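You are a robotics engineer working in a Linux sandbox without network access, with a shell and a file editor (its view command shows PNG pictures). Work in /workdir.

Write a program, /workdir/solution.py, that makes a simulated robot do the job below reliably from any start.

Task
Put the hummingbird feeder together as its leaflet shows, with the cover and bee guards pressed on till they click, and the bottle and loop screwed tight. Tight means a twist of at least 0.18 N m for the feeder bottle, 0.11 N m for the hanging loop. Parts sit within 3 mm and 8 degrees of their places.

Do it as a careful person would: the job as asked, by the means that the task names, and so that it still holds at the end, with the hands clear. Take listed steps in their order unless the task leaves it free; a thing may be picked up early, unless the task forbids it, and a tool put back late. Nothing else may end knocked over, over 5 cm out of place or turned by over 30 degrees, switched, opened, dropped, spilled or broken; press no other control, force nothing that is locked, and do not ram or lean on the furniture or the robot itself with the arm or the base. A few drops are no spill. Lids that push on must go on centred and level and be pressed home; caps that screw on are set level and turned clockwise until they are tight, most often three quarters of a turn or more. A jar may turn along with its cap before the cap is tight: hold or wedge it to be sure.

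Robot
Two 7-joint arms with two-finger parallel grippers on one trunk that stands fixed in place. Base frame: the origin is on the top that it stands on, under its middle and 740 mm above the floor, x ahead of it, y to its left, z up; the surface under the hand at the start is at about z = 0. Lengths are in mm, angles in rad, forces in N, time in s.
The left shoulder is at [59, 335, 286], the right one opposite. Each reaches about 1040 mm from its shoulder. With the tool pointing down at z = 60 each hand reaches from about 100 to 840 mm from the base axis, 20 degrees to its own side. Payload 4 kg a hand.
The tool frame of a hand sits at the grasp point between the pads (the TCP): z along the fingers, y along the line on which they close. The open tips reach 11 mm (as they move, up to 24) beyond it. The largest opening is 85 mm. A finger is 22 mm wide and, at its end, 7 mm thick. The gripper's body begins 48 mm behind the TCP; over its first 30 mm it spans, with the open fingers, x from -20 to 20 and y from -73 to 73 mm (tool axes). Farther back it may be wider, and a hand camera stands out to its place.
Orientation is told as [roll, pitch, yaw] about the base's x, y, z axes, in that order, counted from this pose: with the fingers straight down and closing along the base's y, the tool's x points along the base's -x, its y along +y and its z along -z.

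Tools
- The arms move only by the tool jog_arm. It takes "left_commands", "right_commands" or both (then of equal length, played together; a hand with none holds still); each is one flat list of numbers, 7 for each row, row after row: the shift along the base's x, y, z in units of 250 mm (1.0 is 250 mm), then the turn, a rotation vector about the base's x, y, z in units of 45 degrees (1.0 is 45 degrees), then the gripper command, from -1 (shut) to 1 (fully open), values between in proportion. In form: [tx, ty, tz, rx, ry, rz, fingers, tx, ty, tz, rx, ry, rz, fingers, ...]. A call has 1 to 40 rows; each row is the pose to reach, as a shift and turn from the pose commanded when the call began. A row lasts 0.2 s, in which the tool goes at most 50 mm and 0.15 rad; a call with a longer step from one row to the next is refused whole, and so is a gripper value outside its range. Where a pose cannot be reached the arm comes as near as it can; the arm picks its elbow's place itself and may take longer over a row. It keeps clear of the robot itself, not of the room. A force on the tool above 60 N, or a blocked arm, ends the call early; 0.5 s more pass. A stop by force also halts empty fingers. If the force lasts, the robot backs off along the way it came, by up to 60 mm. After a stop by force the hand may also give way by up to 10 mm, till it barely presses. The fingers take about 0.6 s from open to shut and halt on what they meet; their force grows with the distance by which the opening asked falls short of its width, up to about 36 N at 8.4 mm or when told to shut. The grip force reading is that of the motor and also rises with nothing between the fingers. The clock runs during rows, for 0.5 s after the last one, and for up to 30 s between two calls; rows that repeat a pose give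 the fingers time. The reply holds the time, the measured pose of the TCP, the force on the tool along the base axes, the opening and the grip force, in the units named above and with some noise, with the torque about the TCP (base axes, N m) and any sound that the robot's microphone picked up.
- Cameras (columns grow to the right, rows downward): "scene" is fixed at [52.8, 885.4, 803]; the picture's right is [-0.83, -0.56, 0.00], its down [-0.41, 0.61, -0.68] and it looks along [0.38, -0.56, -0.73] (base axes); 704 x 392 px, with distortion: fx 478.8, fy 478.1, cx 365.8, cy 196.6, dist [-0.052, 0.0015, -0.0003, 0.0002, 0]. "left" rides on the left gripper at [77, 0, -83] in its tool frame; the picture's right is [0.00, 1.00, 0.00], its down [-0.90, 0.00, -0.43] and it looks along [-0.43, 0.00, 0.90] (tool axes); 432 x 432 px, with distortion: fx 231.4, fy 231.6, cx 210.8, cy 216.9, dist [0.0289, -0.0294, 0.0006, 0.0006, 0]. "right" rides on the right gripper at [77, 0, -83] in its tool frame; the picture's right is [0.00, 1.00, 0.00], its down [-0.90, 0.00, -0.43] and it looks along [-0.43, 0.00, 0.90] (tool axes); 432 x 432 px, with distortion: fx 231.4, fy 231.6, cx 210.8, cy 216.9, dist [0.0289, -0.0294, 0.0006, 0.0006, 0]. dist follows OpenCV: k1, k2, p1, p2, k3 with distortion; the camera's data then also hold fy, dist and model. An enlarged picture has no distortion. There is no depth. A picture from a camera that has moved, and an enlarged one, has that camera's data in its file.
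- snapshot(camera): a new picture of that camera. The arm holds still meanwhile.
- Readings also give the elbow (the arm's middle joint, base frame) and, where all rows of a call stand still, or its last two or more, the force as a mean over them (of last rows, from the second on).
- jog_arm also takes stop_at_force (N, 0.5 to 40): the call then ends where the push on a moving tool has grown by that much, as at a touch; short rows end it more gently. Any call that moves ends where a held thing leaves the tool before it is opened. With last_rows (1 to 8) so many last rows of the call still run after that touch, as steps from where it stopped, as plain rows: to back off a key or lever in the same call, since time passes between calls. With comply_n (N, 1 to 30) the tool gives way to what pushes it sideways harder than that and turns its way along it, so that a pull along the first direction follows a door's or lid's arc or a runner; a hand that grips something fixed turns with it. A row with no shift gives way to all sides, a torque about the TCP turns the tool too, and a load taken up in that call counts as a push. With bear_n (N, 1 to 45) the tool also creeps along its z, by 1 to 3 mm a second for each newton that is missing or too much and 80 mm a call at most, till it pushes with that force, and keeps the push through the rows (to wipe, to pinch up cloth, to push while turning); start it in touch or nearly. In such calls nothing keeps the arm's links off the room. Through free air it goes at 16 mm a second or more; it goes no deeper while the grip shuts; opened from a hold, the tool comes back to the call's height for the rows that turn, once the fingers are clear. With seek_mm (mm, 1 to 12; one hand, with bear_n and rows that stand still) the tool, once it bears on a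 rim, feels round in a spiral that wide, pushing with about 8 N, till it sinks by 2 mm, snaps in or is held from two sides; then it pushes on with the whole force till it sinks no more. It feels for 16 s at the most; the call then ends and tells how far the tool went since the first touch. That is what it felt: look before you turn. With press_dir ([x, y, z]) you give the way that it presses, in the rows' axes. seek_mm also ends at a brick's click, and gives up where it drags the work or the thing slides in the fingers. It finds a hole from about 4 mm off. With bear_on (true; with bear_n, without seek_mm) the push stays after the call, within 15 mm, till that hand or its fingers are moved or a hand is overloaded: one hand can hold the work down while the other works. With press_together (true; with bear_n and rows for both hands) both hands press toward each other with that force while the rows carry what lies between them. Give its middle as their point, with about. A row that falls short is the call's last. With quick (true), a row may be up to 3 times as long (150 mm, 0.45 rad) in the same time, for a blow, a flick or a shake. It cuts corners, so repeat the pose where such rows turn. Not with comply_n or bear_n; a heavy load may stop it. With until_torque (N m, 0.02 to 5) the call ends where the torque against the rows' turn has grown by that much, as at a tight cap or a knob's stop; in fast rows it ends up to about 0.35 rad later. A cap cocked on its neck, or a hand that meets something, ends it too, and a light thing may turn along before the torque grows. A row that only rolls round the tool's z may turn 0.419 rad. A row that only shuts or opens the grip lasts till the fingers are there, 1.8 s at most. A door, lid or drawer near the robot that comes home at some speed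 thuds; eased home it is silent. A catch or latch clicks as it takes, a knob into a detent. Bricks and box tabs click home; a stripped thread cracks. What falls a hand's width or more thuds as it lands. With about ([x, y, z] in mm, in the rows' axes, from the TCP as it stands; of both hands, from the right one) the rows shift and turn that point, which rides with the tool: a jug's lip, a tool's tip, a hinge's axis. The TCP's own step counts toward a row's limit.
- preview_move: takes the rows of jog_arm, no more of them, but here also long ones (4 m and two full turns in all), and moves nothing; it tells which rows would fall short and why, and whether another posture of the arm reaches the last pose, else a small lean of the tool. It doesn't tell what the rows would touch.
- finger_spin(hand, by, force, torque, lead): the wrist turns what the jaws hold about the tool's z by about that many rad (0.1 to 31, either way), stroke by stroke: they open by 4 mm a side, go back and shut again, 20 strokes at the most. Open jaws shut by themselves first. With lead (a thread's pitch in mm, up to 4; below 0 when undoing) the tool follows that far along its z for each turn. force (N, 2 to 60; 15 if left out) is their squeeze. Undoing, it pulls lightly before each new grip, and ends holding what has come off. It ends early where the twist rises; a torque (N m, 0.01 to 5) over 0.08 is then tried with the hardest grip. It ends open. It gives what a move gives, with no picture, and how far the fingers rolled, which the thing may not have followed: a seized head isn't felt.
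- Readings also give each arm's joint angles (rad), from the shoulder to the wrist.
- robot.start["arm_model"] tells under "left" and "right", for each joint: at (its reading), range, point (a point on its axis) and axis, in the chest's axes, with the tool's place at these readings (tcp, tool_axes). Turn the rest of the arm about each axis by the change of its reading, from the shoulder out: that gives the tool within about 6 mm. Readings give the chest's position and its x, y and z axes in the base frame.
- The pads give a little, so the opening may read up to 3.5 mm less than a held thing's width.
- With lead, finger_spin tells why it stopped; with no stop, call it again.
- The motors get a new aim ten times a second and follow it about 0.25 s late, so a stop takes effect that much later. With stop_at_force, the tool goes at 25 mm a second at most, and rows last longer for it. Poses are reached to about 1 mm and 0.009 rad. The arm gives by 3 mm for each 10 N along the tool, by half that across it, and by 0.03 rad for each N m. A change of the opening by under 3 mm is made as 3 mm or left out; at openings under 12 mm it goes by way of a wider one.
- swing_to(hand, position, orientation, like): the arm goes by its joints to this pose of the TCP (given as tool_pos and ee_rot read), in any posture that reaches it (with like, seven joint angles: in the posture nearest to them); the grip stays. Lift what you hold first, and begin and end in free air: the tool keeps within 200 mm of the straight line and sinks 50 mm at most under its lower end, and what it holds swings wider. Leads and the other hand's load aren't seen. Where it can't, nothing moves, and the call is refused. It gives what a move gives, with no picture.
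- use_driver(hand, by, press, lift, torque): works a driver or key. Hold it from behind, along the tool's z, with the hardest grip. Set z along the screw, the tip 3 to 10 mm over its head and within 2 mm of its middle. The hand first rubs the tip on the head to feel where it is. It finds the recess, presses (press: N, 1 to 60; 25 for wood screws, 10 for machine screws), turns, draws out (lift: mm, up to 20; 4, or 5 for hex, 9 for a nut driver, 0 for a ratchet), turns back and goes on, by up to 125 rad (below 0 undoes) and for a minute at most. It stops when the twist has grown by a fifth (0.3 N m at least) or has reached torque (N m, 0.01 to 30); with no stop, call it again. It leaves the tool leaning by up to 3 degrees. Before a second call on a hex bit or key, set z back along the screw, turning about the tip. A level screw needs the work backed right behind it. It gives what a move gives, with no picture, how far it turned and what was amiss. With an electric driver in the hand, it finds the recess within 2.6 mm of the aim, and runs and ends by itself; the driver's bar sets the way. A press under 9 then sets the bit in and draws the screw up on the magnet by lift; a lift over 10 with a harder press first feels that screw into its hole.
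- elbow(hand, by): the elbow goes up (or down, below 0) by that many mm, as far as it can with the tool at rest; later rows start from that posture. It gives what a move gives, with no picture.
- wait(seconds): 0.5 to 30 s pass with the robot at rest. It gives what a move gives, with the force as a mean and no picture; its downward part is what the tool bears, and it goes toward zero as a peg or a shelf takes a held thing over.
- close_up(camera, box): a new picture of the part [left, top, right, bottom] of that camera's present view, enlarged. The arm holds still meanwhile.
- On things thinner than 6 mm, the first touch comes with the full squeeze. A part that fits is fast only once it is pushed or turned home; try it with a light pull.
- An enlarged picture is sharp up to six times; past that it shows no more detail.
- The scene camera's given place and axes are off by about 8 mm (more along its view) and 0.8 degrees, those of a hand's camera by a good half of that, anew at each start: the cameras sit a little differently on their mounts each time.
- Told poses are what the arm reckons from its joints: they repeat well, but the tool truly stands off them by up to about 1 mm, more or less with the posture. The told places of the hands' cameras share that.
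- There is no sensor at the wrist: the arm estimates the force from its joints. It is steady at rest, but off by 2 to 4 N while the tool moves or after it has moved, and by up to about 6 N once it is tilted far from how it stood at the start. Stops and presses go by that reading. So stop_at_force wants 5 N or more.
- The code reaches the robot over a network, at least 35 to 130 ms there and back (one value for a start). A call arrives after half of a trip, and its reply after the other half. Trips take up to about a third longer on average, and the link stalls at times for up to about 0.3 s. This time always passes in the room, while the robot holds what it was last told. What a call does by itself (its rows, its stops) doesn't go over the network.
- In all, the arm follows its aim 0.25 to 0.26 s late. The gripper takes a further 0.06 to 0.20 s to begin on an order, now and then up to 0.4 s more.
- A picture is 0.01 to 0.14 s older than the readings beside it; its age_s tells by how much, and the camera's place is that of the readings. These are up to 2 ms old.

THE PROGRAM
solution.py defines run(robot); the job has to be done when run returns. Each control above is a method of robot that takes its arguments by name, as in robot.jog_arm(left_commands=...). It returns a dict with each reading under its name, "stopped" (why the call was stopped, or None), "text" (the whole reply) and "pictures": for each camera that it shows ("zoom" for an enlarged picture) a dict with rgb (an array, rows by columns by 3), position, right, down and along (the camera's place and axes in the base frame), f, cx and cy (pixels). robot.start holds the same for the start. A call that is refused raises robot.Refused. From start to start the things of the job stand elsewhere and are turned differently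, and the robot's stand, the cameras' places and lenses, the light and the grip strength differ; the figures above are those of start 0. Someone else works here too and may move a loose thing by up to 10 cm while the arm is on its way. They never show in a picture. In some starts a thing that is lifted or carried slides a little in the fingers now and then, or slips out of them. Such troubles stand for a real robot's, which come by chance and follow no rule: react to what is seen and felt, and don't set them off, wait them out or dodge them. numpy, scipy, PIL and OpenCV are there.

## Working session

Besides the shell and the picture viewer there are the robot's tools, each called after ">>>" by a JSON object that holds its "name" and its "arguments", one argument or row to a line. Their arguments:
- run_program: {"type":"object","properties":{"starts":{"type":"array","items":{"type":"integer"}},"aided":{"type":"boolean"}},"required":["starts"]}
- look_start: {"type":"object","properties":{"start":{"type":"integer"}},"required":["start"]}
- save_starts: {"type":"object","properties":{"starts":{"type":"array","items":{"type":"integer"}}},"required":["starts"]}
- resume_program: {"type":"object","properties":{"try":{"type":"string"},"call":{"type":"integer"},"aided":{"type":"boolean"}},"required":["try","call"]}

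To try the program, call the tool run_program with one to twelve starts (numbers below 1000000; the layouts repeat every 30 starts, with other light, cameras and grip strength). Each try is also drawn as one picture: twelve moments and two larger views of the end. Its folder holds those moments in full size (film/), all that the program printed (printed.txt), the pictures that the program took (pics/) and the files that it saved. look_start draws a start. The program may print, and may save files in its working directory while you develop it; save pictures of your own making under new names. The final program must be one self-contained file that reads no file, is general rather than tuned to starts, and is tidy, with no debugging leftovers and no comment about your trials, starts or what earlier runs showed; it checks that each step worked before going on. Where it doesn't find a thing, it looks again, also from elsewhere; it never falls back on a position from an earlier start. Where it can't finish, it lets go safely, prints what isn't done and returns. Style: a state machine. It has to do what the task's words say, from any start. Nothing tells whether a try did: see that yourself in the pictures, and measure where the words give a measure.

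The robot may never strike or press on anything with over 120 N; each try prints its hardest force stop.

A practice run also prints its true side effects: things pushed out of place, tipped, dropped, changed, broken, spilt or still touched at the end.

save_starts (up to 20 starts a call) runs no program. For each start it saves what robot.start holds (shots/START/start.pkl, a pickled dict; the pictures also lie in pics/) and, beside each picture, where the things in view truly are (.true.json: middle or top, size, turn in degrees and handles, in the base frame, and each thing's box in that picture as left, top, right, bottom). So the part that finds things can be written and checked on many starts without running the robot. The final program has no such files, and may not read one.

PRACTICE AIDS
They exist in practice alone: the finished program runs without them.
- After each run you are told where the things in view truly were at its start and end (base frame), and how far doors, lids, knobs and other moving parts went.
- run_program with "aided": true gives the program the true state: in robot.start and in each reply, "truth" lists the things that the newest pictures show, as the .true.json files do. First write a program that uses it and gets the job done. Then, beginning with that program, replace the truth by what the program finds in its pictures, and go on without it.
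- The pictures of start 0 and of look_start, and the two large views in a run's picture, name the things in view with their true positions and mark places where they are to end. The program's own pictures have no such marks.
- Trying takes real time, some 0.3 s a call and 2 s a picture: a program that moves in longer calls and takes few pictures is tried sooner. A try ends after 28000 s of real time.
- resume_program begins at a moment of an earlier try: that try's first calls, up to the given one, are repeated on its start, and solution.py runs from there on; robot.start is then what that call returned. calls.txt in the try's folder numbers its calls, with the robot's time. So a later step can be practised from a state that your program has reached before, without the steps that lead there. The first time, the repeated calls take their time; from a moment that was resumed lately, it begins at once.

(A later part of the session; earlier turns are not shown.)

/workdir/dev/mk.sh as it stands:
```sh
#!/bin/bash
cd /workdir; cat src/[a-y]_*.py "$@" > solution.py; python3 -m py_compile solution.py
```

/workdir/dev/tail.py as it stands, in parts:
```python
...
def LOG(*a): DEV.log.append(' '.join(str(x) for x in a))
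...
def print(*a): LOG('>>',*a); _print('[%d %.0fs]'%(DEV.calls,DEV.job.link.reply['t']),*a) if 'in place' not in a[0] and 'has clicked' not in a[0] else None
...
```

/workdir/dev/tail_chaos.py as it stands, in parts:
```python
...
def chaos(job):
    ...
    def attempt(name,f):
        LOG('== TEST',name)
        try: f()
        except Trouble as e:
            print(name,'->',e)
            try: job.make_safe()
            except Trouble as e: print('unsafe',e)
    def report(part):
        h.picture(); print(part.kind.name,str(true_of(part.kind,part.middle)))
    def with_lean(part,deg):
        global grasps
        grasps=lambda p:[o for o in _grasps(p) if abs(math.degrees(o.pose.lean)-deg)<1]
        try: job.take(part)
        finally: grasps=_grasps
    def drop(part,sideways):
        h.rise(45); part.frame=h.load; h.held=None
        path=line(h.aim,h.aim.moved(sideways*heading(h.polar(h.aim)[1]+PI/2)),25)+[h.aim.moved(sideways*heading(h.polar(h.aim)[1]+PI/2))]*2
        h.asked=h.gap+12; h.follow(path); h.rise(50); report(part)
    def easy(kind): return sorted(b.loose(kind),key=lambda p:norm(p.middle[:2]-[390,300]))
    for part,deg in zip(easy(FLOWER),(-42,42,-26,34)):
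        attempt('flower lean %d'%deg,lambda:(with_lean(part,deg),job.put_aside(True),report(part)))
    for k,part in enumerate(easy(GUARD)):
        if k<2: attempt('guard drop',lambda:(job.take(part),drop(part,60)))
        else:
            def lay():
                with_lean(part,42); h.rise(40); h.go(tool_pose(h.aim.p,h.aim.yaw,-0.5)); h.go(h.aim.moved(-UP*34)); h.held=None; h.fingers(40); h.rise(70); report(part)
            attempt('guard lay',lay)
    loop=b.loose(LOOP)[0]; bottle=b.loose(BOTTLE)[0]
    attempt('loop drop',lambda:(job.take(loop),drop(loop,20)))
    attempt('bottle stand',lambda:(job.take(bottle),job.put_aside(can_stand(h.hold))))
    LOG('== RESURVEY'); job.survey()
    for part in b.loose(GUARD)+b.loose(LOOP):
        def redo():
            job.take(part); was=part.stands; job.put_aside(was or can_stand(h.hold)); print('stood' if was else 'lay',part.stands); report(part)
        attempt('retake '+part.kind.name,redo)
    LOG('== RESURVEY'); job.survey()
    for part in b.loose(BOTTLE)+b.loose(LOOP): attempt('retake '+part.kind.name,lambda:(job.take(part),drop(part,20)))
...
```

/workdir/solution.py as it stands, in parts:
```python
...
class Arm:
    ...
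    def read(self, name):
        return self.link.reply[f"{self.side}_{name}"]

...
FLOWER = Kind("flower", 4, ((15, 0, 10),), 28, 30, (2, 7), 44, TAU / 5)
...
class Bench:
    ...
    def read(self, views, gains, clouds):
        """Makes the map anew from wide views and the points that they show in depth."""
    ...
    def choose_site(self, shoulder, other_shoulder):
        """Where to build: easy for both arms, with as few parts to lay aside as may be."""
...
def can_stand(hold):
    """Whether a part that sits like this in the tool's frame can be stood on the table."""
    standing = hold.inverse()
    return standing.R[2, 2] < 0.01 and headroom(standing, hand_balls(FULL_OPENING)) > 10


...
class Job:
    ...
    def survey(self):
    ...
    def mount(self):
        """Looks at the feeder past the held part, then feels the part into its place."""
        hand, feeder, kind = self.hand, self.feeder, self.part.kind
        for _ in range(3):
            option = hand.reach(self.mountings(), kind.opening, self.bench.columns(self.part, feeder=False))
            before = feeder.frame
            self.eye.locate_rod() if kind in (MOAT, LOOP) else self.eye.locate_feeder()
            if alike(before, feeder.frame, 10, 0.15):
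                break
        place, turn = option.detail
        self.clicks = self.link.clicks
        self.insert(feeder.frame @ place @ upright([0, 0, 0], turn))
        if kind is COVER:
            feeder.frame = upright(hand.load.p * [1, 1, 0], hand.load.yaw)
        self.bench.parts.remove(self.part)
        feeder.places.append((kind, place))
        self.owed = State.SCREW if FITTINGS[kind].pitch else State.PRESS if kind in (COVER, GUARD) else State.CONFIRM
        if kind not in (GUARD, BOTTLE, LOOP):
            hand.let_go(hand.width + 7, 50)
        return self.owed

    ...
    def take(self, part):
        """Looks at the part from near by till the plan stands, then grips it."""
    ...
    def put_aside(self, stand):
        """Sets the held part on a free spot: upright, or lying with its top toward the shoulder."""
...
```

```bash
cd /workdir; cat src/f_fit.py src/g_bench.py
```

```text
# --------------------------------------------------------------------------- fitting outlines to a picture

CUES = ("red", "yellow", "green", "blue", "white", "black", "hole", "rich", "pale")


@dataclass
class Outline:
    """Points on the edges that a shape should show, their outward directions and the cue inside each."""
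    points: np.ndarray
    normals: np.ndarray
    cues: np.ndarray

    def __len__(self):
        return len(self.cues)


@dataclass
class Fit:
    frame: Frame
    support: float      # the share of the outline that the picture bears out
    length: float       # how much of the outline that is, in mm
    doubt: np.ndarray   # standard errors of the shift and the turn


class Photo:
    """A view made ready for fitting."""

    def __init__(self, view, gains):
        self.view = view
        self.rgb = cv2.GaussianBlur(view.rgb.astype(np.float32) * gains, (0, 0), 0.8) + 4
        maps = tint_maps(self.rgb, 0.16)
        maps["white"] = np.log(self.rgb.min(2)) / 0.25
        maps["black"] = maps["hole"] = -np.log(self.rgb.max(2)) / 0.45
        maps["pale"] = self.rgb.min(2) / self.rgb.max(2) / 0.2
        maps["rich"] = -maps["pale"]
        self.cues = np.array([maps[name] for name in CUES], np.float32)
        self.hand = self.mask([view.tool.apply(points) for points in hand_pieces(view.gap)])

    def hull(self, points):
        pixels = np.clip(self.view.project(points), -4000, 4000)
        return pixels, cv2.convexHull(pixels.astype(np.float32), returnPoints=False, clockwise=False)[:, 0]

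    def mask(self, clouds, margin=0.0):
        """The pixels that convex pieces hide, with a margin in mm round them."""
        mask = np.zeros(self.rgb.shape[:2], np.uint8)
        for pixels, order in map(self.hull, clouds):
            cv2.fillConvexPoly(mask, np.round(pixels[order]).astype(np.int32), 1)
        return cv2.distanceTransform(1 - mask, cv2.DIST_L2, 3) <= margin * self.view.scale(self.view.tool.p)

    def outline(self, shape, frame, hidden, spacing=3.5):
        """The visible edges of a shape, a list of convex pieces (cue, points) that is painted from far to near."""
        eye = frame.inverse().apply(self.view.camera.p)[2]
        depths = []
        for cue, points in shape:
            depths.append(depths[-1] if cue == "hole" else abs(points[:, 2].mean() - eye))
        shape = [shape[k] for k in np.argsort(np.negative(depths), kind="stable")]
        painted, found = np.full(hidden.shape, -1, np.int16), []
        for number, (cue, points) in enumerate(shape):
            pixels, order = self.hull(frame.apply(points))
            cv2.fillConvexPoly(painted, np.round(pixels[order] * 8).astype(np.int32), number, shift=3)
            if cue in CUES:
                order = np.r_[order, order[0]]
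                sides = np.diff(pixels[order], axis=0)
                run = np.r_[0, np.cumsum(np.linalg.norm(sides, axis=1) + 1e-6)]
                at = np.interp(np.arange(spacing / 2, run[-1], spacing), run, np.arange(len(run)))
                k = np.minimum(at.astype(int), len(sides) - 1)
                share = (at - k)[:, None]
                found.append(np.c_[points[order[k]] * (1 - share) + points[order[k + 1]] * share,
                                   sides[k, ::-1] * [1, -1] / np.diff(run)[k, None], np.full(len(k), number)])
        found = np.vstack(found)
        points, normals, numbers = found[:, :3], found[:, 3:5], found[:, 5].astype(int)
        pixels = self.view.project(frame.apply(points))
        keep = np.all((pixels > 5) & (pixels < np.subtract(hidden.shape[::-1], 6)), 1)
        points, normals, numbers, pixels = points[keep], normals[keep], numbers[keep], pixels[keep]
        inside, outside = (tuple(np.round(pixels + d * normals).astype(int).T[::-1]) for d in (-1.5, 3))
        cues = np.array([CUES.index(cue) if cue in CUES else -1 for cue, _ in shape] + [-2])
        keep = ((painted[inside] <= numbers) & (painted[outside] < numbers) & (cues[painted[outside]] != cues[numbers])
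                & ~hidden[inside] & ~hidden[outside])
        return Outline(points[keep], normals[keep], cues[numbers[keep]])

    def cue_at(self, cues, pixels):
        cols, rows = (np.clip(np.round(pixels[..., k]).astype(int), 0, self.cues.shape[2 - k] - 1) for k in (0, 1))
        return self.cues[cues[:, None], rows, cols]

    def edges(self, outline, pixels, reach):
        """How far out from each pixel its edge lies, and whether there is one."""
        steps = np.arange(-reach - 4, reach + 5)
        spots = pixels[:, None] + outline.normals[:, None] * steps[:, None]
        profile = self.cue_at(outline.cues, spots)
        drop = profile[:, 2:-6] + profile[:, 1:-7] - profile[:, 6:-2] - profile[:, 7:-1]
        best = (np.minimum(drop / 2, 1.5) * (1 - 0.3 * (steps[4:-4] / reach) ** 2)).argmax(1)
        colours = np.nan_to_num(np.sqrt(sample(self.rgb, spots)))
        slope = np.linalg.norm(colours[:, 2:] - colours[:, :-2], axis=2)
        row = np.arange(len(best))
        peak = best + 1 + slope[row[:, None], best[:, None] + np.arange(1, 6)].argmax(1)
        a, b, c = (slope[row, peak + k] for k in (-1, 0, 1))
        fine = np.clip((a - c) / (2 * np.minimum(a - 2 * b + c, -1e-6)), -0.5, 0.5)
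        return steps[peak + 1] + fine, drop[row, best] > 0.7

    def search(self, shape, frames, reach, hidden):
        """The frame, and its level shift within reach, whose outline matches best."""
        best = (-math.inf, frames[0])
        for frame in frames:
            outline = self.outline(shape, frame, hidden, 5)
            if len(outline) < 8:
                continue
            points = frame.apply(outline.points)
            middle = points.mean(0)
            scale = self.view.scale(middle)
            step = max(2.0, 0.8 * scale, reach * scale / 14)
            grid = np.arange(-round(reach * scale / step), round(reach * scale / step) + 1) * step / scale
            shifts = np.array([(x, y, 0) for x in grid for y in grid if math.hypot(x, y) <= reach * 1.05])
            pixels = self.view.project(points[:, None] + shifts)
            band = outline.normals[:, None] * max(2.5, 0.8 * step)
            drop = self.cue_at(outline.cues, pixels - band) - self.cue_at(outline.cues, pixels + band)
            scores = np.clip(drop, -0.5, 1).mean(0)
            best = max(best, (scores.max(), frame.moved(shifts[scores.argmax()])), key=lambda hit: hit[0])
        return best[1]

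    def fit(self, shape, frame, slack, hidden, reach=2.5, axes=np.eye(3), pivot=0.0):
        """Moves the frame till the outline lies on the edges.

        Slack holds the likely errors of the frame along and about the axes, at the height pivot of the shape.
        """
        slack, start, change = np.array(slack, float), frame, np.zeros(6)
        centre = start.apply([0, 0, pivot])
        scale = self.view.scale(centre)

        def placed(x):
            turn = rotation(axes @ (x[3:] * slack[3:]))
            return Frame(centre + axes @ (x[:3] * slack[:3]) + turn @ (start.p - centre), turn @ start.R)

        for span in (reach, reach * 0.7, reach * 0.45, 0.7, 0.5):
            outline, span = self.outline(shape, frame, hidden), max(2, round(span * scale))
            if len(outline) < 8:
                return Fit(start, 0.0, 0.0, slack)
            pixels = self.view.project(frame.apply(outline.points))
            offset, there = self.edges(outline, pixels, span)
            moves = [self.view.project(placed(change + 0.01 * unit).apply(outline.points)) for unit in np.eye(6)]
            slopes = ((np.array(moves) - pixels) * outline.normals).sum(2).T / 0.01
            step, noise = np.zeros(6), max(0.7, 0.15 * scale)
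            for width in np.geomspace(span, max(noise, span / 5), 5):
                weights = there / (1 + ((offset - slopes @ step) / width) ** 2) ** 2 / (4 * noise ** 2)
                stiffness = slopes.T @ (weights[:, None] * slopes) + np.eye(6)
                step = np.linalg.solve(stiffness, slopes.T @ (weights * offset) - change)
            change += step
            frame = placed(change)
        leeway = 0.4 + 0.009 * np.linalg.norm(outline.points - outline.points.mean(0), axis=1)
        agree = there & (np.abs(offset - slopes @ step) < np.maximum(1.3, leeway * scale))
        return Fit(frame, agree.mean(), agree.sum() * 3.5 / scale, slack * np.sqrt(np.diag(np.linalg.inv(stiffness))))


def mount_error(photos, shape, frame):
    """How the camera truly sits on the hand, from photos of one upright thing; and the miss that is left."""
    x = np.r_[np.zeros(6), frame.p[:2]]
    for reach in (12, 3, 0):
        error, sights = Frame(x[:3], rotation(x[3:6])), []
        for photo in photos:
            photo.view.camera, guess = photo.view.told @ error, upright([*x[6:], 0])
            if reach:
                guess = photo.search(shape, [guess], reach, photo.hand)
            fit = photo.fit(shape, guess, (3, 3, 0, 0, 0, 0), photo.hand, 1.5)
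            if fit.support > 0.4:
                local = photo.view.camera.inverse().apply(fit.frame.apply([0, 0, 10]))
                sights.append((photo.view.told, local[:2] / local[2]))

        def misses(x):
            error = Frame(x[:3], rotation(x[3:6]))
            seen = [(told @ error).inverse().apply([*x[6:], 10]) for told, _ in sights]
            return np.r_[np.ravel([p[:2] - p[2] * ray for p, (_, ray) in zip(seen, sights)]), x[:3] / 25, x[3:6] * 20]

        result = optimize.least_squares(misses, x, loss="soft_l1", f_scale=0.4, x_scale=[1, 1, 1, .005, .005, .005, 1, 1])
        x = result.x
    if len(sights) < 0.8 * len(photos):
        return None, math.inf
    return Frame(x[:3], rotation(x[3:6])), float(np.sqrt(np.mean(result.fun[:-6] ** 2)))


# --------------------------------------------------------------------------- what stands where

MAP_LOW, MAP_HIGH = (-60, -450), (800, 800)
ROBOT_COLUMNS = np.array([[60, 335, 48, 340], [60, -335, 48, 340], [0, 0, 70, 500]], float)


class Feeder:
    """The parts that are together so far, each with its place in the feeder's frame."""

    def __init__(self):
        self.frame, self.places, self.turn_known = None, [], True

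    def count(self, kind):
        return sum(other is kind for other, _ in self.places)

    def open_places(self, kind):
        """Where a part of this kind is still to go."""
        points = circle(PORT_CIRCLE, kind.seat, 4) if kind.count > 1 else [UP * kind.seat]
        return [upright(point) for point in points
                if not any(other is kind and norm(place.p - point) < 1 for other, place in self.places)]

    def parts(self):
        return [Part(kind, self.frame @ place) for kind, place in self.places]

    def shape(self, *shown):
        """Its pieces. Only those of the kinds named show their edges; the others just hide what is behind them."""
        pieces = []
        for kind, place in self.places:
            if kind in shown:
                pieces += [(cue, place.apply(points)) for cue, points in kind.shape]
            elif kind is FLOWER:
                pieces.append((None, place.apply(lathe((16, 0), (16, 10)))))
            elif kind is not BASIN:
                pieces += [(None, place.apply(points)) for cue, points in kind.shape if cue != "hole"]
        return pieces


class Bench:
    """The loose parts, the feeder, the other things and the bare table top."""

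    def __init__(self):
        self.parts, self.feeder, self.site = [], Feeder(), None
        self.room = self.sure_room = ROBOT_COLUMNS    # with and without the specks that may be errors of depth
        self.mistakes, self.margins = [], None

    def loose(self, kind):
        return [part for part in self.parts if part.kind is kind]

    def columns(self, without=None, feeder=True):
        parts = [part for part in self.parts if part is not without] + (self.feeder.parts() if feeder else [])
        return np.vstack([self.room] + [part.columns() for part in parts])

    def read(self, views, gains, clouds):
        """Makes the map anew from wide views and the points that they show in depth."""
        overview = Overview(views, gains, MAP_LOW, MAP_HIGH, ROBOT_COLUMNS[:1])
        self.follow_feeder(overview)
        together, before, self.parts = self.feeder.parts(), self.parts, []
        tall = room_columns(clouds, together)
        for kind in KINDS:
            wanted = kind.count - self.feeder.count(kind)
            hits = sorted(overview.find(kind) if wanted else [], key=lambda hit: len(same_as(hit, self.mistakes)))
            self.parts += [hit for hit in hits if plausible(hit, self.parts + together, tall)][:wanted]
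        for part in self.parts:
            part.troubles = sum(old.troubles for old in same_as(part, before))
        self.room, self.sure_room = (np.vstack([ROBOT_COLUMNS, room_columns(clouds, self.parts + together, least)])
                                     for least in (1, 5))
        self.margins = overview.table_margins(self.parts + together)

    def follow_feeder(self, overview):
        """Finds the feeder by its widest part, in case it has been moved."""
        feeder = self.feeder
        kind = next((kind for kind in (PERCH, COVER, BASIN) if feeder.count(kind)), None)
        for hit in overview.find(kind, kind.seat)[:1] if kind else []:
            if 8 < norm(hit.frame.p - feeder.frame.p) < 150:
                feeder.frame, feeder.turn_known = upright(hit.frame.p, feeder.frame.yaw), False
                self.site = hit.frame.p

    def forget_specks(self):
        """Keeps only the sure columns of the room; tells whether that changes anything."""
        changed, self.room = len(self.room) > len(self.sure_room), self.sure_room
        return changed

    def spots(self, shoulder, radius, step):
        """Points with that much table round them, where the hand can work from straight above."""
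        x, y = np.mgrid[MAP_LOW[0]:MAP_HIGH[0]:step, MAP_LOW[1]:MAP_HIGH[1]:step]
        points = np.c_[x.ravel(), y.ravel(), np.zeros(x.size)]
        cells = ((points[:, :2] - MAP_LOW) / CELL).astype(int)
        reach = np.hypot(*(points - shoulder)[:, :2].T)
        keep = (self.margins[cells[:, 1], cells[:, 0]] > radius) & (reach > 275) & (reach < 580) & (points[:, 0] > 170)
        return points[keep], reach[keep]

    def free_spots(self, shoulder, part, radius):
        """Places (cost, point) to lay a part aside, clear of the other things and of the site."""
        points, reach = self.spots(shoulder, radius, 16)
        room = np.minimum(distances(points, self.columns(part)), np.hypot(*(points - self.site)[:, :2].T) - 90) - radius
        costs = (((reach - 380) / 200) ** 2 + np.maximum(0, 45 - room) / 15
                 + np.hypot(*(points - part.frame.p)[:, :2].T) / 400)
        order = [k for k in np.argsort(costs) if room[k] > 8]
        return [(costs[k], points[k]) for k in order[:150]]

    def site_cost(self, points, part):
        """What it costs to build at these points on account of a loose part: 1 or more to lay it aside."""
        gap = distances(points, part.columns())
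        if part.kind is BASIN:
            return np.zeros(len(points))
        if part.kind in (COVER, PERCH):
            return np.where(gap < 66, math.inf, np.maximum(0, 80 - gap) / 30)
        return np.where(gap < (100 if part.kind in (BOTTLE, LOOP) else 86), {BOTTLE: 5, LOOP: 2}.get(part.kind, 1), 0)

    def choose_site(self, shoulder, other_shoulder):
        """Where to build: easy for both arms, with as few parts to lay aside as may be."""
        points, reach = self.spots(shoulder, 62, 8)
        room = np.minimum(distances(points, self.sure_room), distances(points, self.room) + 40)
        across = np.hypot(*(points - other_shoulder)[:, :2].T)
        costs = (((reach - 410) / 130) ** 2 + (np.maximum(0, 590 - across) / 80) ** 2
                 + (np.maximum(0, across - 780) / 80) ** 2 + (np.maximum(0, 140 - room) / 25) ** 2
                 + sum(self.site_cost(points, part) for part in self.parts))
        costs[(reach < 320) | (room < 100)] = math.inf
        if not np.isfinite(costs).any():
            raise Lost("there is no room to build the feeder")
        self.site = points[costs.argmin()]

    def in_the_way(self, part):
        """The parts to lay aside first: those on the site of the basin, and those that crowd a troublesome part."""
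        return [other for other in self.parts if other is not part and (
            part.kind is BASIN and self.site_cost(self.site[None], other)[0] >= 1
            or part.troubles > other.troubles + 1 and gap_between(part, other) < 35)]


def distances(points, columns):
    """For each point, how far the nearest column stands from it."""
    return np.array([(np.hypot(*(columns[:, :2] - point[:2]).T) - columns[:, 2]).min(initial=999) for point in points])


def gap_between(part, other):
    own = part.columns()
    return (distances(own, other.columns()) - own[:, 2]).min()


def same_as(part, others):
    return [other for other in others if other.kind is part.kind and norm(other.middle - part.middle) < 20]


def plausible(part, others, tall):
    """Whether a likely part lies on the table in a place that nothing else takes."""
    own = part.columns()
    over = tall[tall[:, 3] > own[:, 3].max() + 30]
    crowded = np.sum(distances(over, own) < 6) > 2 + part.kind.radius / 4
    return not crowded and all(gap_between(part, other) > -6 for other in others)
```

```bash
cd /workdir; cat src/h_hand.py src/i_eye.py
```

```text
# --------------------------------------------------------------------------- planning moves

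YAWS = np.arange(24) * TAU / 24
LEANS = np.radians([0, 10, -10, 18, -18, 26, -26, 34, -34, 42, -42])
PAD = 11.0             # half the width of a finger
LEVEL_KINDS = (FLOWER, GUARD, MOAT)    # go on only with the fingers straight down
GIVE = 0.3             # how far the arm gives along the tool for each newton
FIRST_TWIST, LAST_TWIST = -0.6, -5.6   # the tool's yaw against its bearing at the ends of a screwing stroke


@dataclass
class Option:
    """One way to do a thing: the hand travels to near, and works at pose."""
    cost: float
    near: Frame
    pose: Frame
    detail: object = None


def alike(a, b, distance, angle):
    return norm(a.p - b.p) < distance and np.trace(a.R.T @ b.R) > 1 + 2 * math.cos(angle)


def headroom(pose, balls):
    """How far the bulky balls stay above the table."""
    return (pose.apply(balls[:, :3])[:, 2] - balls[:, 3] + 8 * (balls[:, 3] < 7)).min()


def grip_pose(point, width, yaw, lean, past):
    """The tool pose with the lower corner of the tips at the height of the point, and that far past it."""
    pose, side = tool_pose([0, 0, 0], yaw, lean), math.copysign(1, lean)
    return pose.moved(point + side * past * heading(yaw) - pose.R @ [-side * PAD, 0, tip_reach(width)])


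def can_stand(hold):
    """Whether a part that sits like this in the tool's frame can be stood on the table."""
    standing = hold.inverse()
    return standing.R[2, 2] < 0.01 and headroom(standing, hand_balls(FULL_OPENING)) > 10


def standing_grasps(part):
    kind, frame = part.kind, part.frame
    first = {COVER: PI / 4, PERCH: 0.0, LOOP: PI / 2}.get(kind)
    yaws = YAWS if first is None else frame.yaw + first + np.arange(0, TAU - 0.1, kind.period)
    for yaw, lean in itertools.product(yaws, LEANS[-2:] if part.upside_down else LEANS):
        sin, cos, (low, high) = abs(math.sin(lean)), math.cos(lean), kind.wall
        tips_z = max(1.7, low - 10 * sin) if kind in LEVEL_KINDS else low
        past = min(PAD * cos, (high - tips_z) / 2 * (cos / (sin + 1e-9) - sin / cos))
        cost = 2 * sin + 2 * (lean != 0 and kind not in (BASIN, COVER, PERCH))
        for aside in (-53.5, 53.5) if kind is BASIN else (0,):
            point = part.middle + UP * (tips_z - kind.height / 2) + aside * heading(yaw + PI / 2)
            yield cost, grip_pose(point, kind.width, yaw, lean, past), kind.gaps


def lying_grasps(part):
    """Grasps that lean toward the part's top let it be stood up; the others serve to lay it elsewhere."""
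    kind = part.kind
    for side, lean in itertools.product((1, -1), np.radians(np.arange(-40, 60, 7.5) + 2.5)):
        yaw, sin, cos = part.bearing + (side < 0) * PI, abs(math.sin(lean)), math.cos(lean)
        if kind is BOTTLE:
            gaps, best = kind.gaps, 0.55
            pose = tool_pose(part.frame.apply([0, 0, 74]), yaw, side * lean)
        elif kind is LOOP:    # by its ring, which may lie rolled
            gaps, best = (17, 31.5), 0.8
            point = part.frame.apply([0, 0, 27.9]) * [1, 1, 0] + 2 * UP
            pose = grip_pose(point, 28, yaw, side * lean, 8 * (cos - sin) / (cos + sin))
        else:
            gaps, best = kind.gaps, 0.8
            point = part.frame.apply([0, 0, 4.5]) * [1, 1, 0] + 1.7 * UP
            pose = grip_pose(point, kind.width, yaw, side * lean, min(PAD * cos, 5.5 * cos / (sin + 1e-9)))
        yield (2 * abs(lean - best) if can_stand(pose.inverse() @ part.frame) else 4 + abs(lean)), pose, gaps


def grasps(part):
    """Options to take a part, each with the openings that then show a good hold."""
    back = 50 + max(part.kind.radius, 0 if part.stands else part.kind.height / 2 - 10)
    return [Option(cost, pose.back(back), pose, gaps)
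            for cost, pose, gaps in (standing_grasps if part.stands or part.upside_down else lying_grasps)(part)]


class Hand(Arm):
    """An arm that finds its way among the things on the bench, and the part that it holds."""

    def __init__(self, link, side, bench):
        super().__init__(link, side)
        self.bench, self.held, self.hold, self.width = bench, None, ORIGIN, 0.0

    @property
    def load(self):
        """Where the held part is."""
        return self.pose @ self.hold

    def ranked(self, options, gap, columns):
        """The options that are within reach and clear of the columns as (cost, option), the easiest first."""
        balls, twist = hand_balls(gap), self.polar_now()[3]
        heap = [(option.cost + 0.05 * abs(self.polar(option.pose)[3] - twist), k, False) for k, option in enumerate(options)]
        heapq.heapify(heap)
        while heap:
            cost, k, judged = heapq.heappop(heap)
            option = options[k]
            if judged:
                yield cost, option
                continue
            cost += max(self.strain(option.near), self.strain(option.pose))
            if cost < math.inf and headroom(option.pose, balls) > 8:
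                room = clearance([option.pose] + line(option.pose, option.near, 20), balls, columns).min()
                if room > 1.5:
                    heapq.heappush(heap, (cost + (max(0, 14 - room) / 8) ** 2, k, True))

    def route(self, goal, gap, columns):
        """The lowest clear way to a pose: up, round the shoulder and down. None if there is none."""
        balls, margin, floor = hand_balls(gap), 10, 65
        if self.held:
            own = self.held.balls()
            balls = np.vstack([balls, np.c_[self.hold.apply(own[:, :3]), own[:, 3]]])
            margin, floor = (24 if self.held.kind is BASIN else 10), 36
        start, end = self.polar_now(), self.polar(goal)
        lowest = max(start[2], end[2])
        for z, detour in itertools.product(np.arange(lowest, max(lowest, 430) + 1, 15), (None, 380)):
            corners = [np.r_[polar[:2], z, polar[3:]] for polar in (start, end)]
            if detour:
                corners[1:1] = [np.r_[detour, polar[1:]] for polar in corners]
            level = [self.from_polar(corners[0])] + self.arc(corners, 14)
            if (min(headroom(pose, balls) for pose in level) > floor and clearance(level, balls, columns).min() > margin
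                    and max(map(self.strain, level[1::3] + level[-1:])) < math.inf):
                return self.arc([start, *corners, end])
        return None

    def reach(self, options, gap, clear_of=None, avoid=np.empty((0, 4))):
        """Travels to the easiest option and returns it. At the work itself, only clear_of counts."""
        columns, failed = np.vstack([self.bench.columns(self.held), avoid]), []
        for _, option in self.ranked(options, gap, columns if clear_of is None else clear_of):
            if len(failed) == 12:
                break
            if any(alike(option.pose, pose, 30, 0.1) for pose in failed):
                continue
            path = self.route(option.near, gap, columns)
            if path and self.reaches(path + line(option.near, option.pose)):
                self.asked = 0 if self.held else gap
                why = self.follow(path)
                self.check_hold()
                if why:
                    raise Trouble(f"the {self.side} hand did not get through: {why}")
                self.raise_elbow()
                return option
            failed.append(option.pose)
        raise Blocked(f"the {self.side} hand finds no clear pose within reach")

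    def travel(self, pose, gap=FULL_OPENING, **options):
        return self.reach([Option(0, pose, pose)], gap, **options)

    def check_hold(self):
        if self.held and self.gap < 0.7 * self.width - 1:
            part, self.held = self.held, None
            raise Lost(f"the {part.kind.name} has slipped out of the fingers")

    def close_at(self, pose, gaps, name):
        """Feels its way to the pose and shuts the fingers, to an opening between the two gaps."""
        opening = self.asked
        self.go(pose.back(42))
        if self.feel(pose, 8) and norm(self.pose.p - pose.p) > 2.5:
            self.go(pose.back(50))
            raise Trouble(f"the fingers met something on their way to the {name}")
        self.width = self.fingers(0)
        if not gaps[0] < self.width < gaps[1]:
            self.fingers(opening)
            self.go(pose.back(50))
            raise Trouble(f"the fingers did not get a good hold of the {name}")

    def grip(self, part, pose, gaps):
        """Takes the part; the closing fingers draw it to their middle."""
        self.close_at(pose, gaps, part.kind.name)
        self.held, self.hold = part, self.pose.inverse() @ part.frame
        self.hold.p[1] = (pose.inverse() @ part.frame).p[1]

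    def ease(self):
        """Takes the push off what the tool bears on."""
        self.rise(GIVE * max(0.0, self.read("force")[2]))

    def let_go(self, gap, rise):
        self.ease()
        self.held = None
        self.fingers(gap)
        self.rise(rise)

    def bear(self, push):
        self.follow([self.aim] * 5, bear_n=push)

    def roll(self, angle, **options):
        """Turns about the upright through the TCP, clockwise below 0, and then stands still."""
        count = math.ceil(abs(angle) / 0.3)
        turns = [angle * k / count for k in range(1, count + 1)] + [angle] * 2
        why = self.follow([Frame(self.aim.p, turn_z(a) @ self.aim.R) for a in turns], **options)
        self.check_hold()
        if why:
            raise Trouble(f"the {self.side} hand could not turn: {why}")

    @property
    def stroke(self):
        """How far the wrist may still turn clockwise."""
        return self.polar_now()[3] - LAST_TWIST

    def regrip(self, angle):
        """Opens, turns back by the angle and takes the held part again."""
        part, kind = self.held, self.held.kind
        part.frame, self.held = self.load, None
        pose = grip_pose(part.frame.p + UP * kind.wall[0], kind.width, self.aim.yaw, 0, PAD)
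        self.ease()
        self.fingers(kind.opening)
        self.go(pose.back(7))
        self.roll(angle)
        self.go(Frame(pose.p, turn_z(angle) @ pose.R))
        self.width = self.fingers(0)
        if not kind.gaps[0] < self.width < kind.gaps[1]:
            raise Trouble(f"the fingers did not get a good hold of the {kind.name}")
        self.held, self.hold = part, self.pose.inverse() @ part.frame
        self.hold.p[1] = 0


# --------------------------------------------------------------------------- looking

FAR_STATIONS = [(520 + 20 * (-1) ** k, math.radians(35 - 11 * k), 370, -0.5, 0) for k in range(10)]
NEAR_STATIONS = [(250 + 20 * (-1) ** k, math.radians(20 * k - 65), 330, -PI, 0) for k in range(8)]


def turned(frame, angle, pivot):
    """The frame turned about the vertical through the height pivot of its own axis."""
    centre = frame.apply([0, 0, pivot])
    return Frame(centre + turn_z(angle) @ (frame.p - centre), turn_z(angle) @ frame.R)


def find_upright(photo, shape, guess, hidden, reach, period=0.0, turn_known=False):
    """Fits an upright shape: its place first and then, unless it is round, its turn."""
    size = max(np.hypot(*points[:, :2].T).max() for _, points in shape)
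    coarse = np.arange(0, period, 0.3) if period and size < 20 else [0.0]
    frame = photo.search(shape, [turned(guess, angle, 0) for angle in coarse], reach, hidden)
    if period and size >= 20 and not turn_known:
        frame = photo.fit(shape, frame, (3, 3, 0, 0, 0, 0), hidden).frame
        marks = [(cue if 30 < norm(points[:, :2].mean(0)) < 60 else None, points) for cue, points in shape]
        frame = photo.search(marks, [turned(frame, angle, 0) for angle in np.arange(-period / 2, period / 2, 0.025)], 0, hidden)
    return photo.fit(shape, frame, (3, 3, 0, 0, 0, 0.1 if period else 0), hidden)


def find_part(photo, kind, guess, reach):
    """Fits a loose part that rests much as the guess has it."""
    if Part(kind, guess).stands:
        return find_upright(photo, kind.shape, guess, photo.hand, reach, kind.period)
    pivot = kind.height / 2
    shape = [(None if cue == "pale" else cue, points) for cue, points in kind.shape if cue != "hole"]
    if Part(kind, guess).upside_down:
        return find_upright(photo, shape + [("hole", lathe((5.8, 0)))], guess, photo.hand, reach)
    frames = [turned(guess, angle, pivot) for angle in np.arange(-10, 11) * min(0.067, 1.4 / pivot)]
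    frame = photo.search(shape, frames, reach, photo.hand)
    return photo.fit(shape, frame, (3, 3, 0, 0, 0, 0.1), photo.hand, pivot=pivot)


def ways_to_rest(part):
    """Frames in which a part may rest about where it was seen; the small ones tumble when they fall."""
    kind, spot = part.kind, part.middle * [1, 1, 0]
    if kind not in (GUARD, LOOP):
        return [part.frame]
    frames = [lying(kind, spot, part.bearing + k * TAU / 5, rest) for k in range(5) for rest in kind.rests]
    return frames + [upright(spot)] + [Frame(spot + UP * kind.height, turn_y(PI))] * (kind is GUARD)


class Eye:
    """The camera on the working hand."""

    def __init__(self, hand):
        self.hand, self.mount_error, self.gains = hand, ORIGIN, None
        self.lens = hand.link.robot.start["pictures"][hand.side]

    def photo(self, point, radius):
        """An enlarged picture of what lies within the radius of a point."""
        local = (self.hand.pose @ CAMERA_MOUNT @ self.mount_error).inverse().apply(point)
        size, scale = len(self.lens["rgb"]), self.lens["f"] / local[2]
        half = min(size // 2 - 1, max(36, round(radius * scale)))
        centre = np.clip([self.lens["cx"], self.lens["cy"]] + scale * local[:2], half, size - half)
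        picture = self.hand.picture([int(v) for v in (*(centre - half), *(centre + half))])
        photo = Photo(View(picture, self.mount_error, self.hand.gap), self.gains)
        if self.hand.held:
            photo.hand |= photo.mask([self.hand.load.apply(points) for _, points in self.hand.held.kind.shape], 1.5)
        return photo

    def sweep(self, shift):
        """Wide pictures of the whole bench, from two arcs high above it."""
        hand, pictures = self.hand, []
        hand.asked = FULL_OPENING
        for station in FAR_STATIONS + NEAR_STATIONS:
            start, end = hand.polar_now(), np.add(station, [0, shift, 0, 0, 0])
            corners = [start, end]
            if not pictures:
                corners.insert(1, np.array([min(start[0], 540), start[1], 370, start[3], 0.0]))
                corners.insert(1, np.r_[start[:2], min(370, start[2] + 120), start[3:]])
            hand.follow(hand.arc(corners))
            hand.raise_elbow()
            pictures.append(hand.picture())
        self.gains = table_colour([View(picture, self.mount_error) for picture in pictures])
        return pictures

    def study(self, pictures):
        """Hands the bench the views of a sweep, with the points that neighbours among them show in depth."""
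        views = [View(picture, self.mount_error) for picture in pictures]
        clouds = [stereo_points(arc[k], [arc[k - 1], arc[k + 1]])
                  for arc in (views[:len(FAR_STATIONS)], views[len(FAR_STATIONS):]) for k in range(1, len(arc) - 1)]
        self.hand.bench.read(views, self.gains, clouds)

    def calibrate(self, guard):
        """Finds how the camera sits on the hand, from photos of a bee guard from many sides."""
        hand, photos = self.hand, []
        views = [((0, 0), 66), ((50, 30), 100), ((30, -40), 170)]
        for twist in np.linspace(-5.4, -0.8, 5):
            views.reverse()
            for aside, height in views:
                pose = tool_pose(guard.frame.p + UP * (height + 20), hand.polar(guard.frame)[1] + twist)
                pose = pose.moved(-pose.R @ [*aside, 0])
                try:
                    hand.travel(pose)
                except Trouble:
                    continue
                photos.append(self.photo(guard.middle, 28))
        error, miss = mount_error(photos, GUARD.shape, guard.frame) if len(photos) >= 10 else (None, math.inf)
        if miss < 0.5:
            self.mount_error = error
        return miss < 0.5

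    def locate(self, part):
        """Puts right the place of a loose part, from where the hand is."""
        kind = part.kind
        photo = self.photo(part.middle, max(kind.radius, kind.height / 2) + 18)
        fit = find_part(photo, kind, part.frame, 8)
        if fit.support < 0.8:
            others = [find_part(photo, kind, guess, 22) for guess in ways_to_rest(part)]
            fit = max(fit, *others, key=lambda other: other.support + 0.08 * (other.frame.R[:, 2] @ part.frame.R[:, 2]))
        if fit.support < 0.52:
            self.hand.bench.mistakes.append(part)
            raise Lost(f"the {kind.name} is not where it was")
        part.frame = fit.frame

    def locate_feeder(self):
        """Puts right the place and turn of the feeder, by the parts that are fast on its base."""
        feeder = self.hand.bench.feeder
        photo = self.photo(feeder.frame.apply([0, 0, 30]), 82)
        shape, period = (feeder.shape(COVER, GUARD), PI / 2) if feeder.count(COVER) else (feeder.shape(BASIN), 0)
        for reach in (6, 22):
            fit = find_upright(photo, shape, feeder.frame, photo.hand, reach, period, feeder.turn_known and reach == 6)
            if fit.support > 0.55 and fit.length > 50:
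                feeder.frame, feeder.turn_known = fit.frame, True
                return photo
        raise Lost("the feeder is not where it was")

    def locate_rod(self):
        """Puts right the place of the feeder by its top, where the moat and the loop go."""
        feeder = self.hand.bench.feeder
        photo = self.photo(feeder.frame.apply([0, 0, 165]), 45)
        frame, reach = feeder.frame, 14
        for kind in (MOAT, BOTTLE) if feeder.count(MOAT) else (BOTTLE,):
            fit = find_upright(photo, feeder.shape(kind), frame, photo.hand, reach)
            if fit.support < 0.45:
                raise Lost("the feeder is not where it was")
            frame, reach = fit.frame, 1.5
        feeder.frame = frame
        return photo

    def sees_in_place(self, photo, kind, place):
        """Whether the photo shows a part at its place on the feeder."""
        frame = self.hand.bench.feeder.frame @ place
        fit = find_upright(photo, kind.shape, frame, photo.hand, 5, kind.period, turn_known=True)
        return fit.support > 0.45 and norm(fit.frame.p - frame.p) < 2.5
```

```bash
cd /workdir; python3 - <<'E'
s=open('dev/tail_chaos.py').read()
s=s.replace("LOG('== RESURVEY'); job.survey()","LOG('== RESURVEY'); job.survey(); b.choose_site(h.shoulder,job.helper.shoulder)")
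s=s.replace("""    for part,deg in zip(easy(FLOWER),(-42,42,-26,34)):
        attempt('flower lean %d'%deg,lambda:(with_lean(part,deg),job.put_aside(True),report(part)))
""","")
s=s.replace("""            job.take(part); was=part.stands; job.put_aside(was or can_stand(h.hold)); print('stood' if was else 'lay',part.stands); report(part)""",
"""            for _ in range(3):
                job.take(part); was=part.stands; job.put_aside(was or can_stand(h.hold)); print('stood' if was else 'lay',part.stands); report(part)
                if was: break""")
open('dev/tail_chaos.py','w').write(s)
E
dev/mk.sh dev/tail.py dev/tail_chaos.py; tail -25 solution.py
```

```text
        finally: grasps=_grasps
    def drop(part,sideways):
        h.rise(45); part.frame=h.load; h.held=None
        path=line(h.aim,h.aim.moved(sideways*heading(h.polar(h.aim)[1]+PI/2)),25)+[h.aim.moved(sideways*heading(h.polar(h.aim)[1]+PI/2))]*2
        h.asked=h.gap+12; h.follow(path); h.rise(50); report(part)
    def easy(kind): return sorted(b.loose(kind),key=lambda p:norm(p.middle[:2]-[390,300]))
    for k,part in enumerate(easy(GUARD)):
        if k<2: attempt('guard drop',lambda:(job.take(part),drop(part,60)))
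        else:
            def lay():
                with_lean(part,42); h.rise(40); h.go(tool_pose(h.aim.p,h.aim.yaw,-0.5)); h.go(h.aim.moved(-UP*34)); h.held=None; h.fingers(40); h.rise(70); report(part)
            attempt('guard lay',lay)
    loop=b.loose(LOOP)[0]; bottle=b.loose(BOTTLE)[0]
    attempt('loop drop',lambda:(job.take(loop),drop(loop,20)))
    attempt('bottle stand',lambda:(job.take(bottle),job.put_aside(can_stand(h.hold))))
    LOG('== RESURVEY'); job.survey(); b.choose_site(h.shoulder,job.helper.shoulder)
    for part in b.loose(GUARD)+b.loose(LOOP):
        def redo():
            for _ in range(3):
                job.take(part); was=part.stands; job.put_aside(was or can_stand(h.hold)); print('stood' if was else 'lay',part.stands); report(part)
                if was: break
        attempt('retake '+part.kind.name,redo)
    LOG('== RESURVEY'); job.survey(); b.choose_site(h.shoulder,job.helper.shoulder)
    for part in b.loose(BOTTLE)+b.loose(LOOP): attempt('retake '+part.kind.name,lambda:(job.take(part),drop(part,20)))
Job.run=chaos
```

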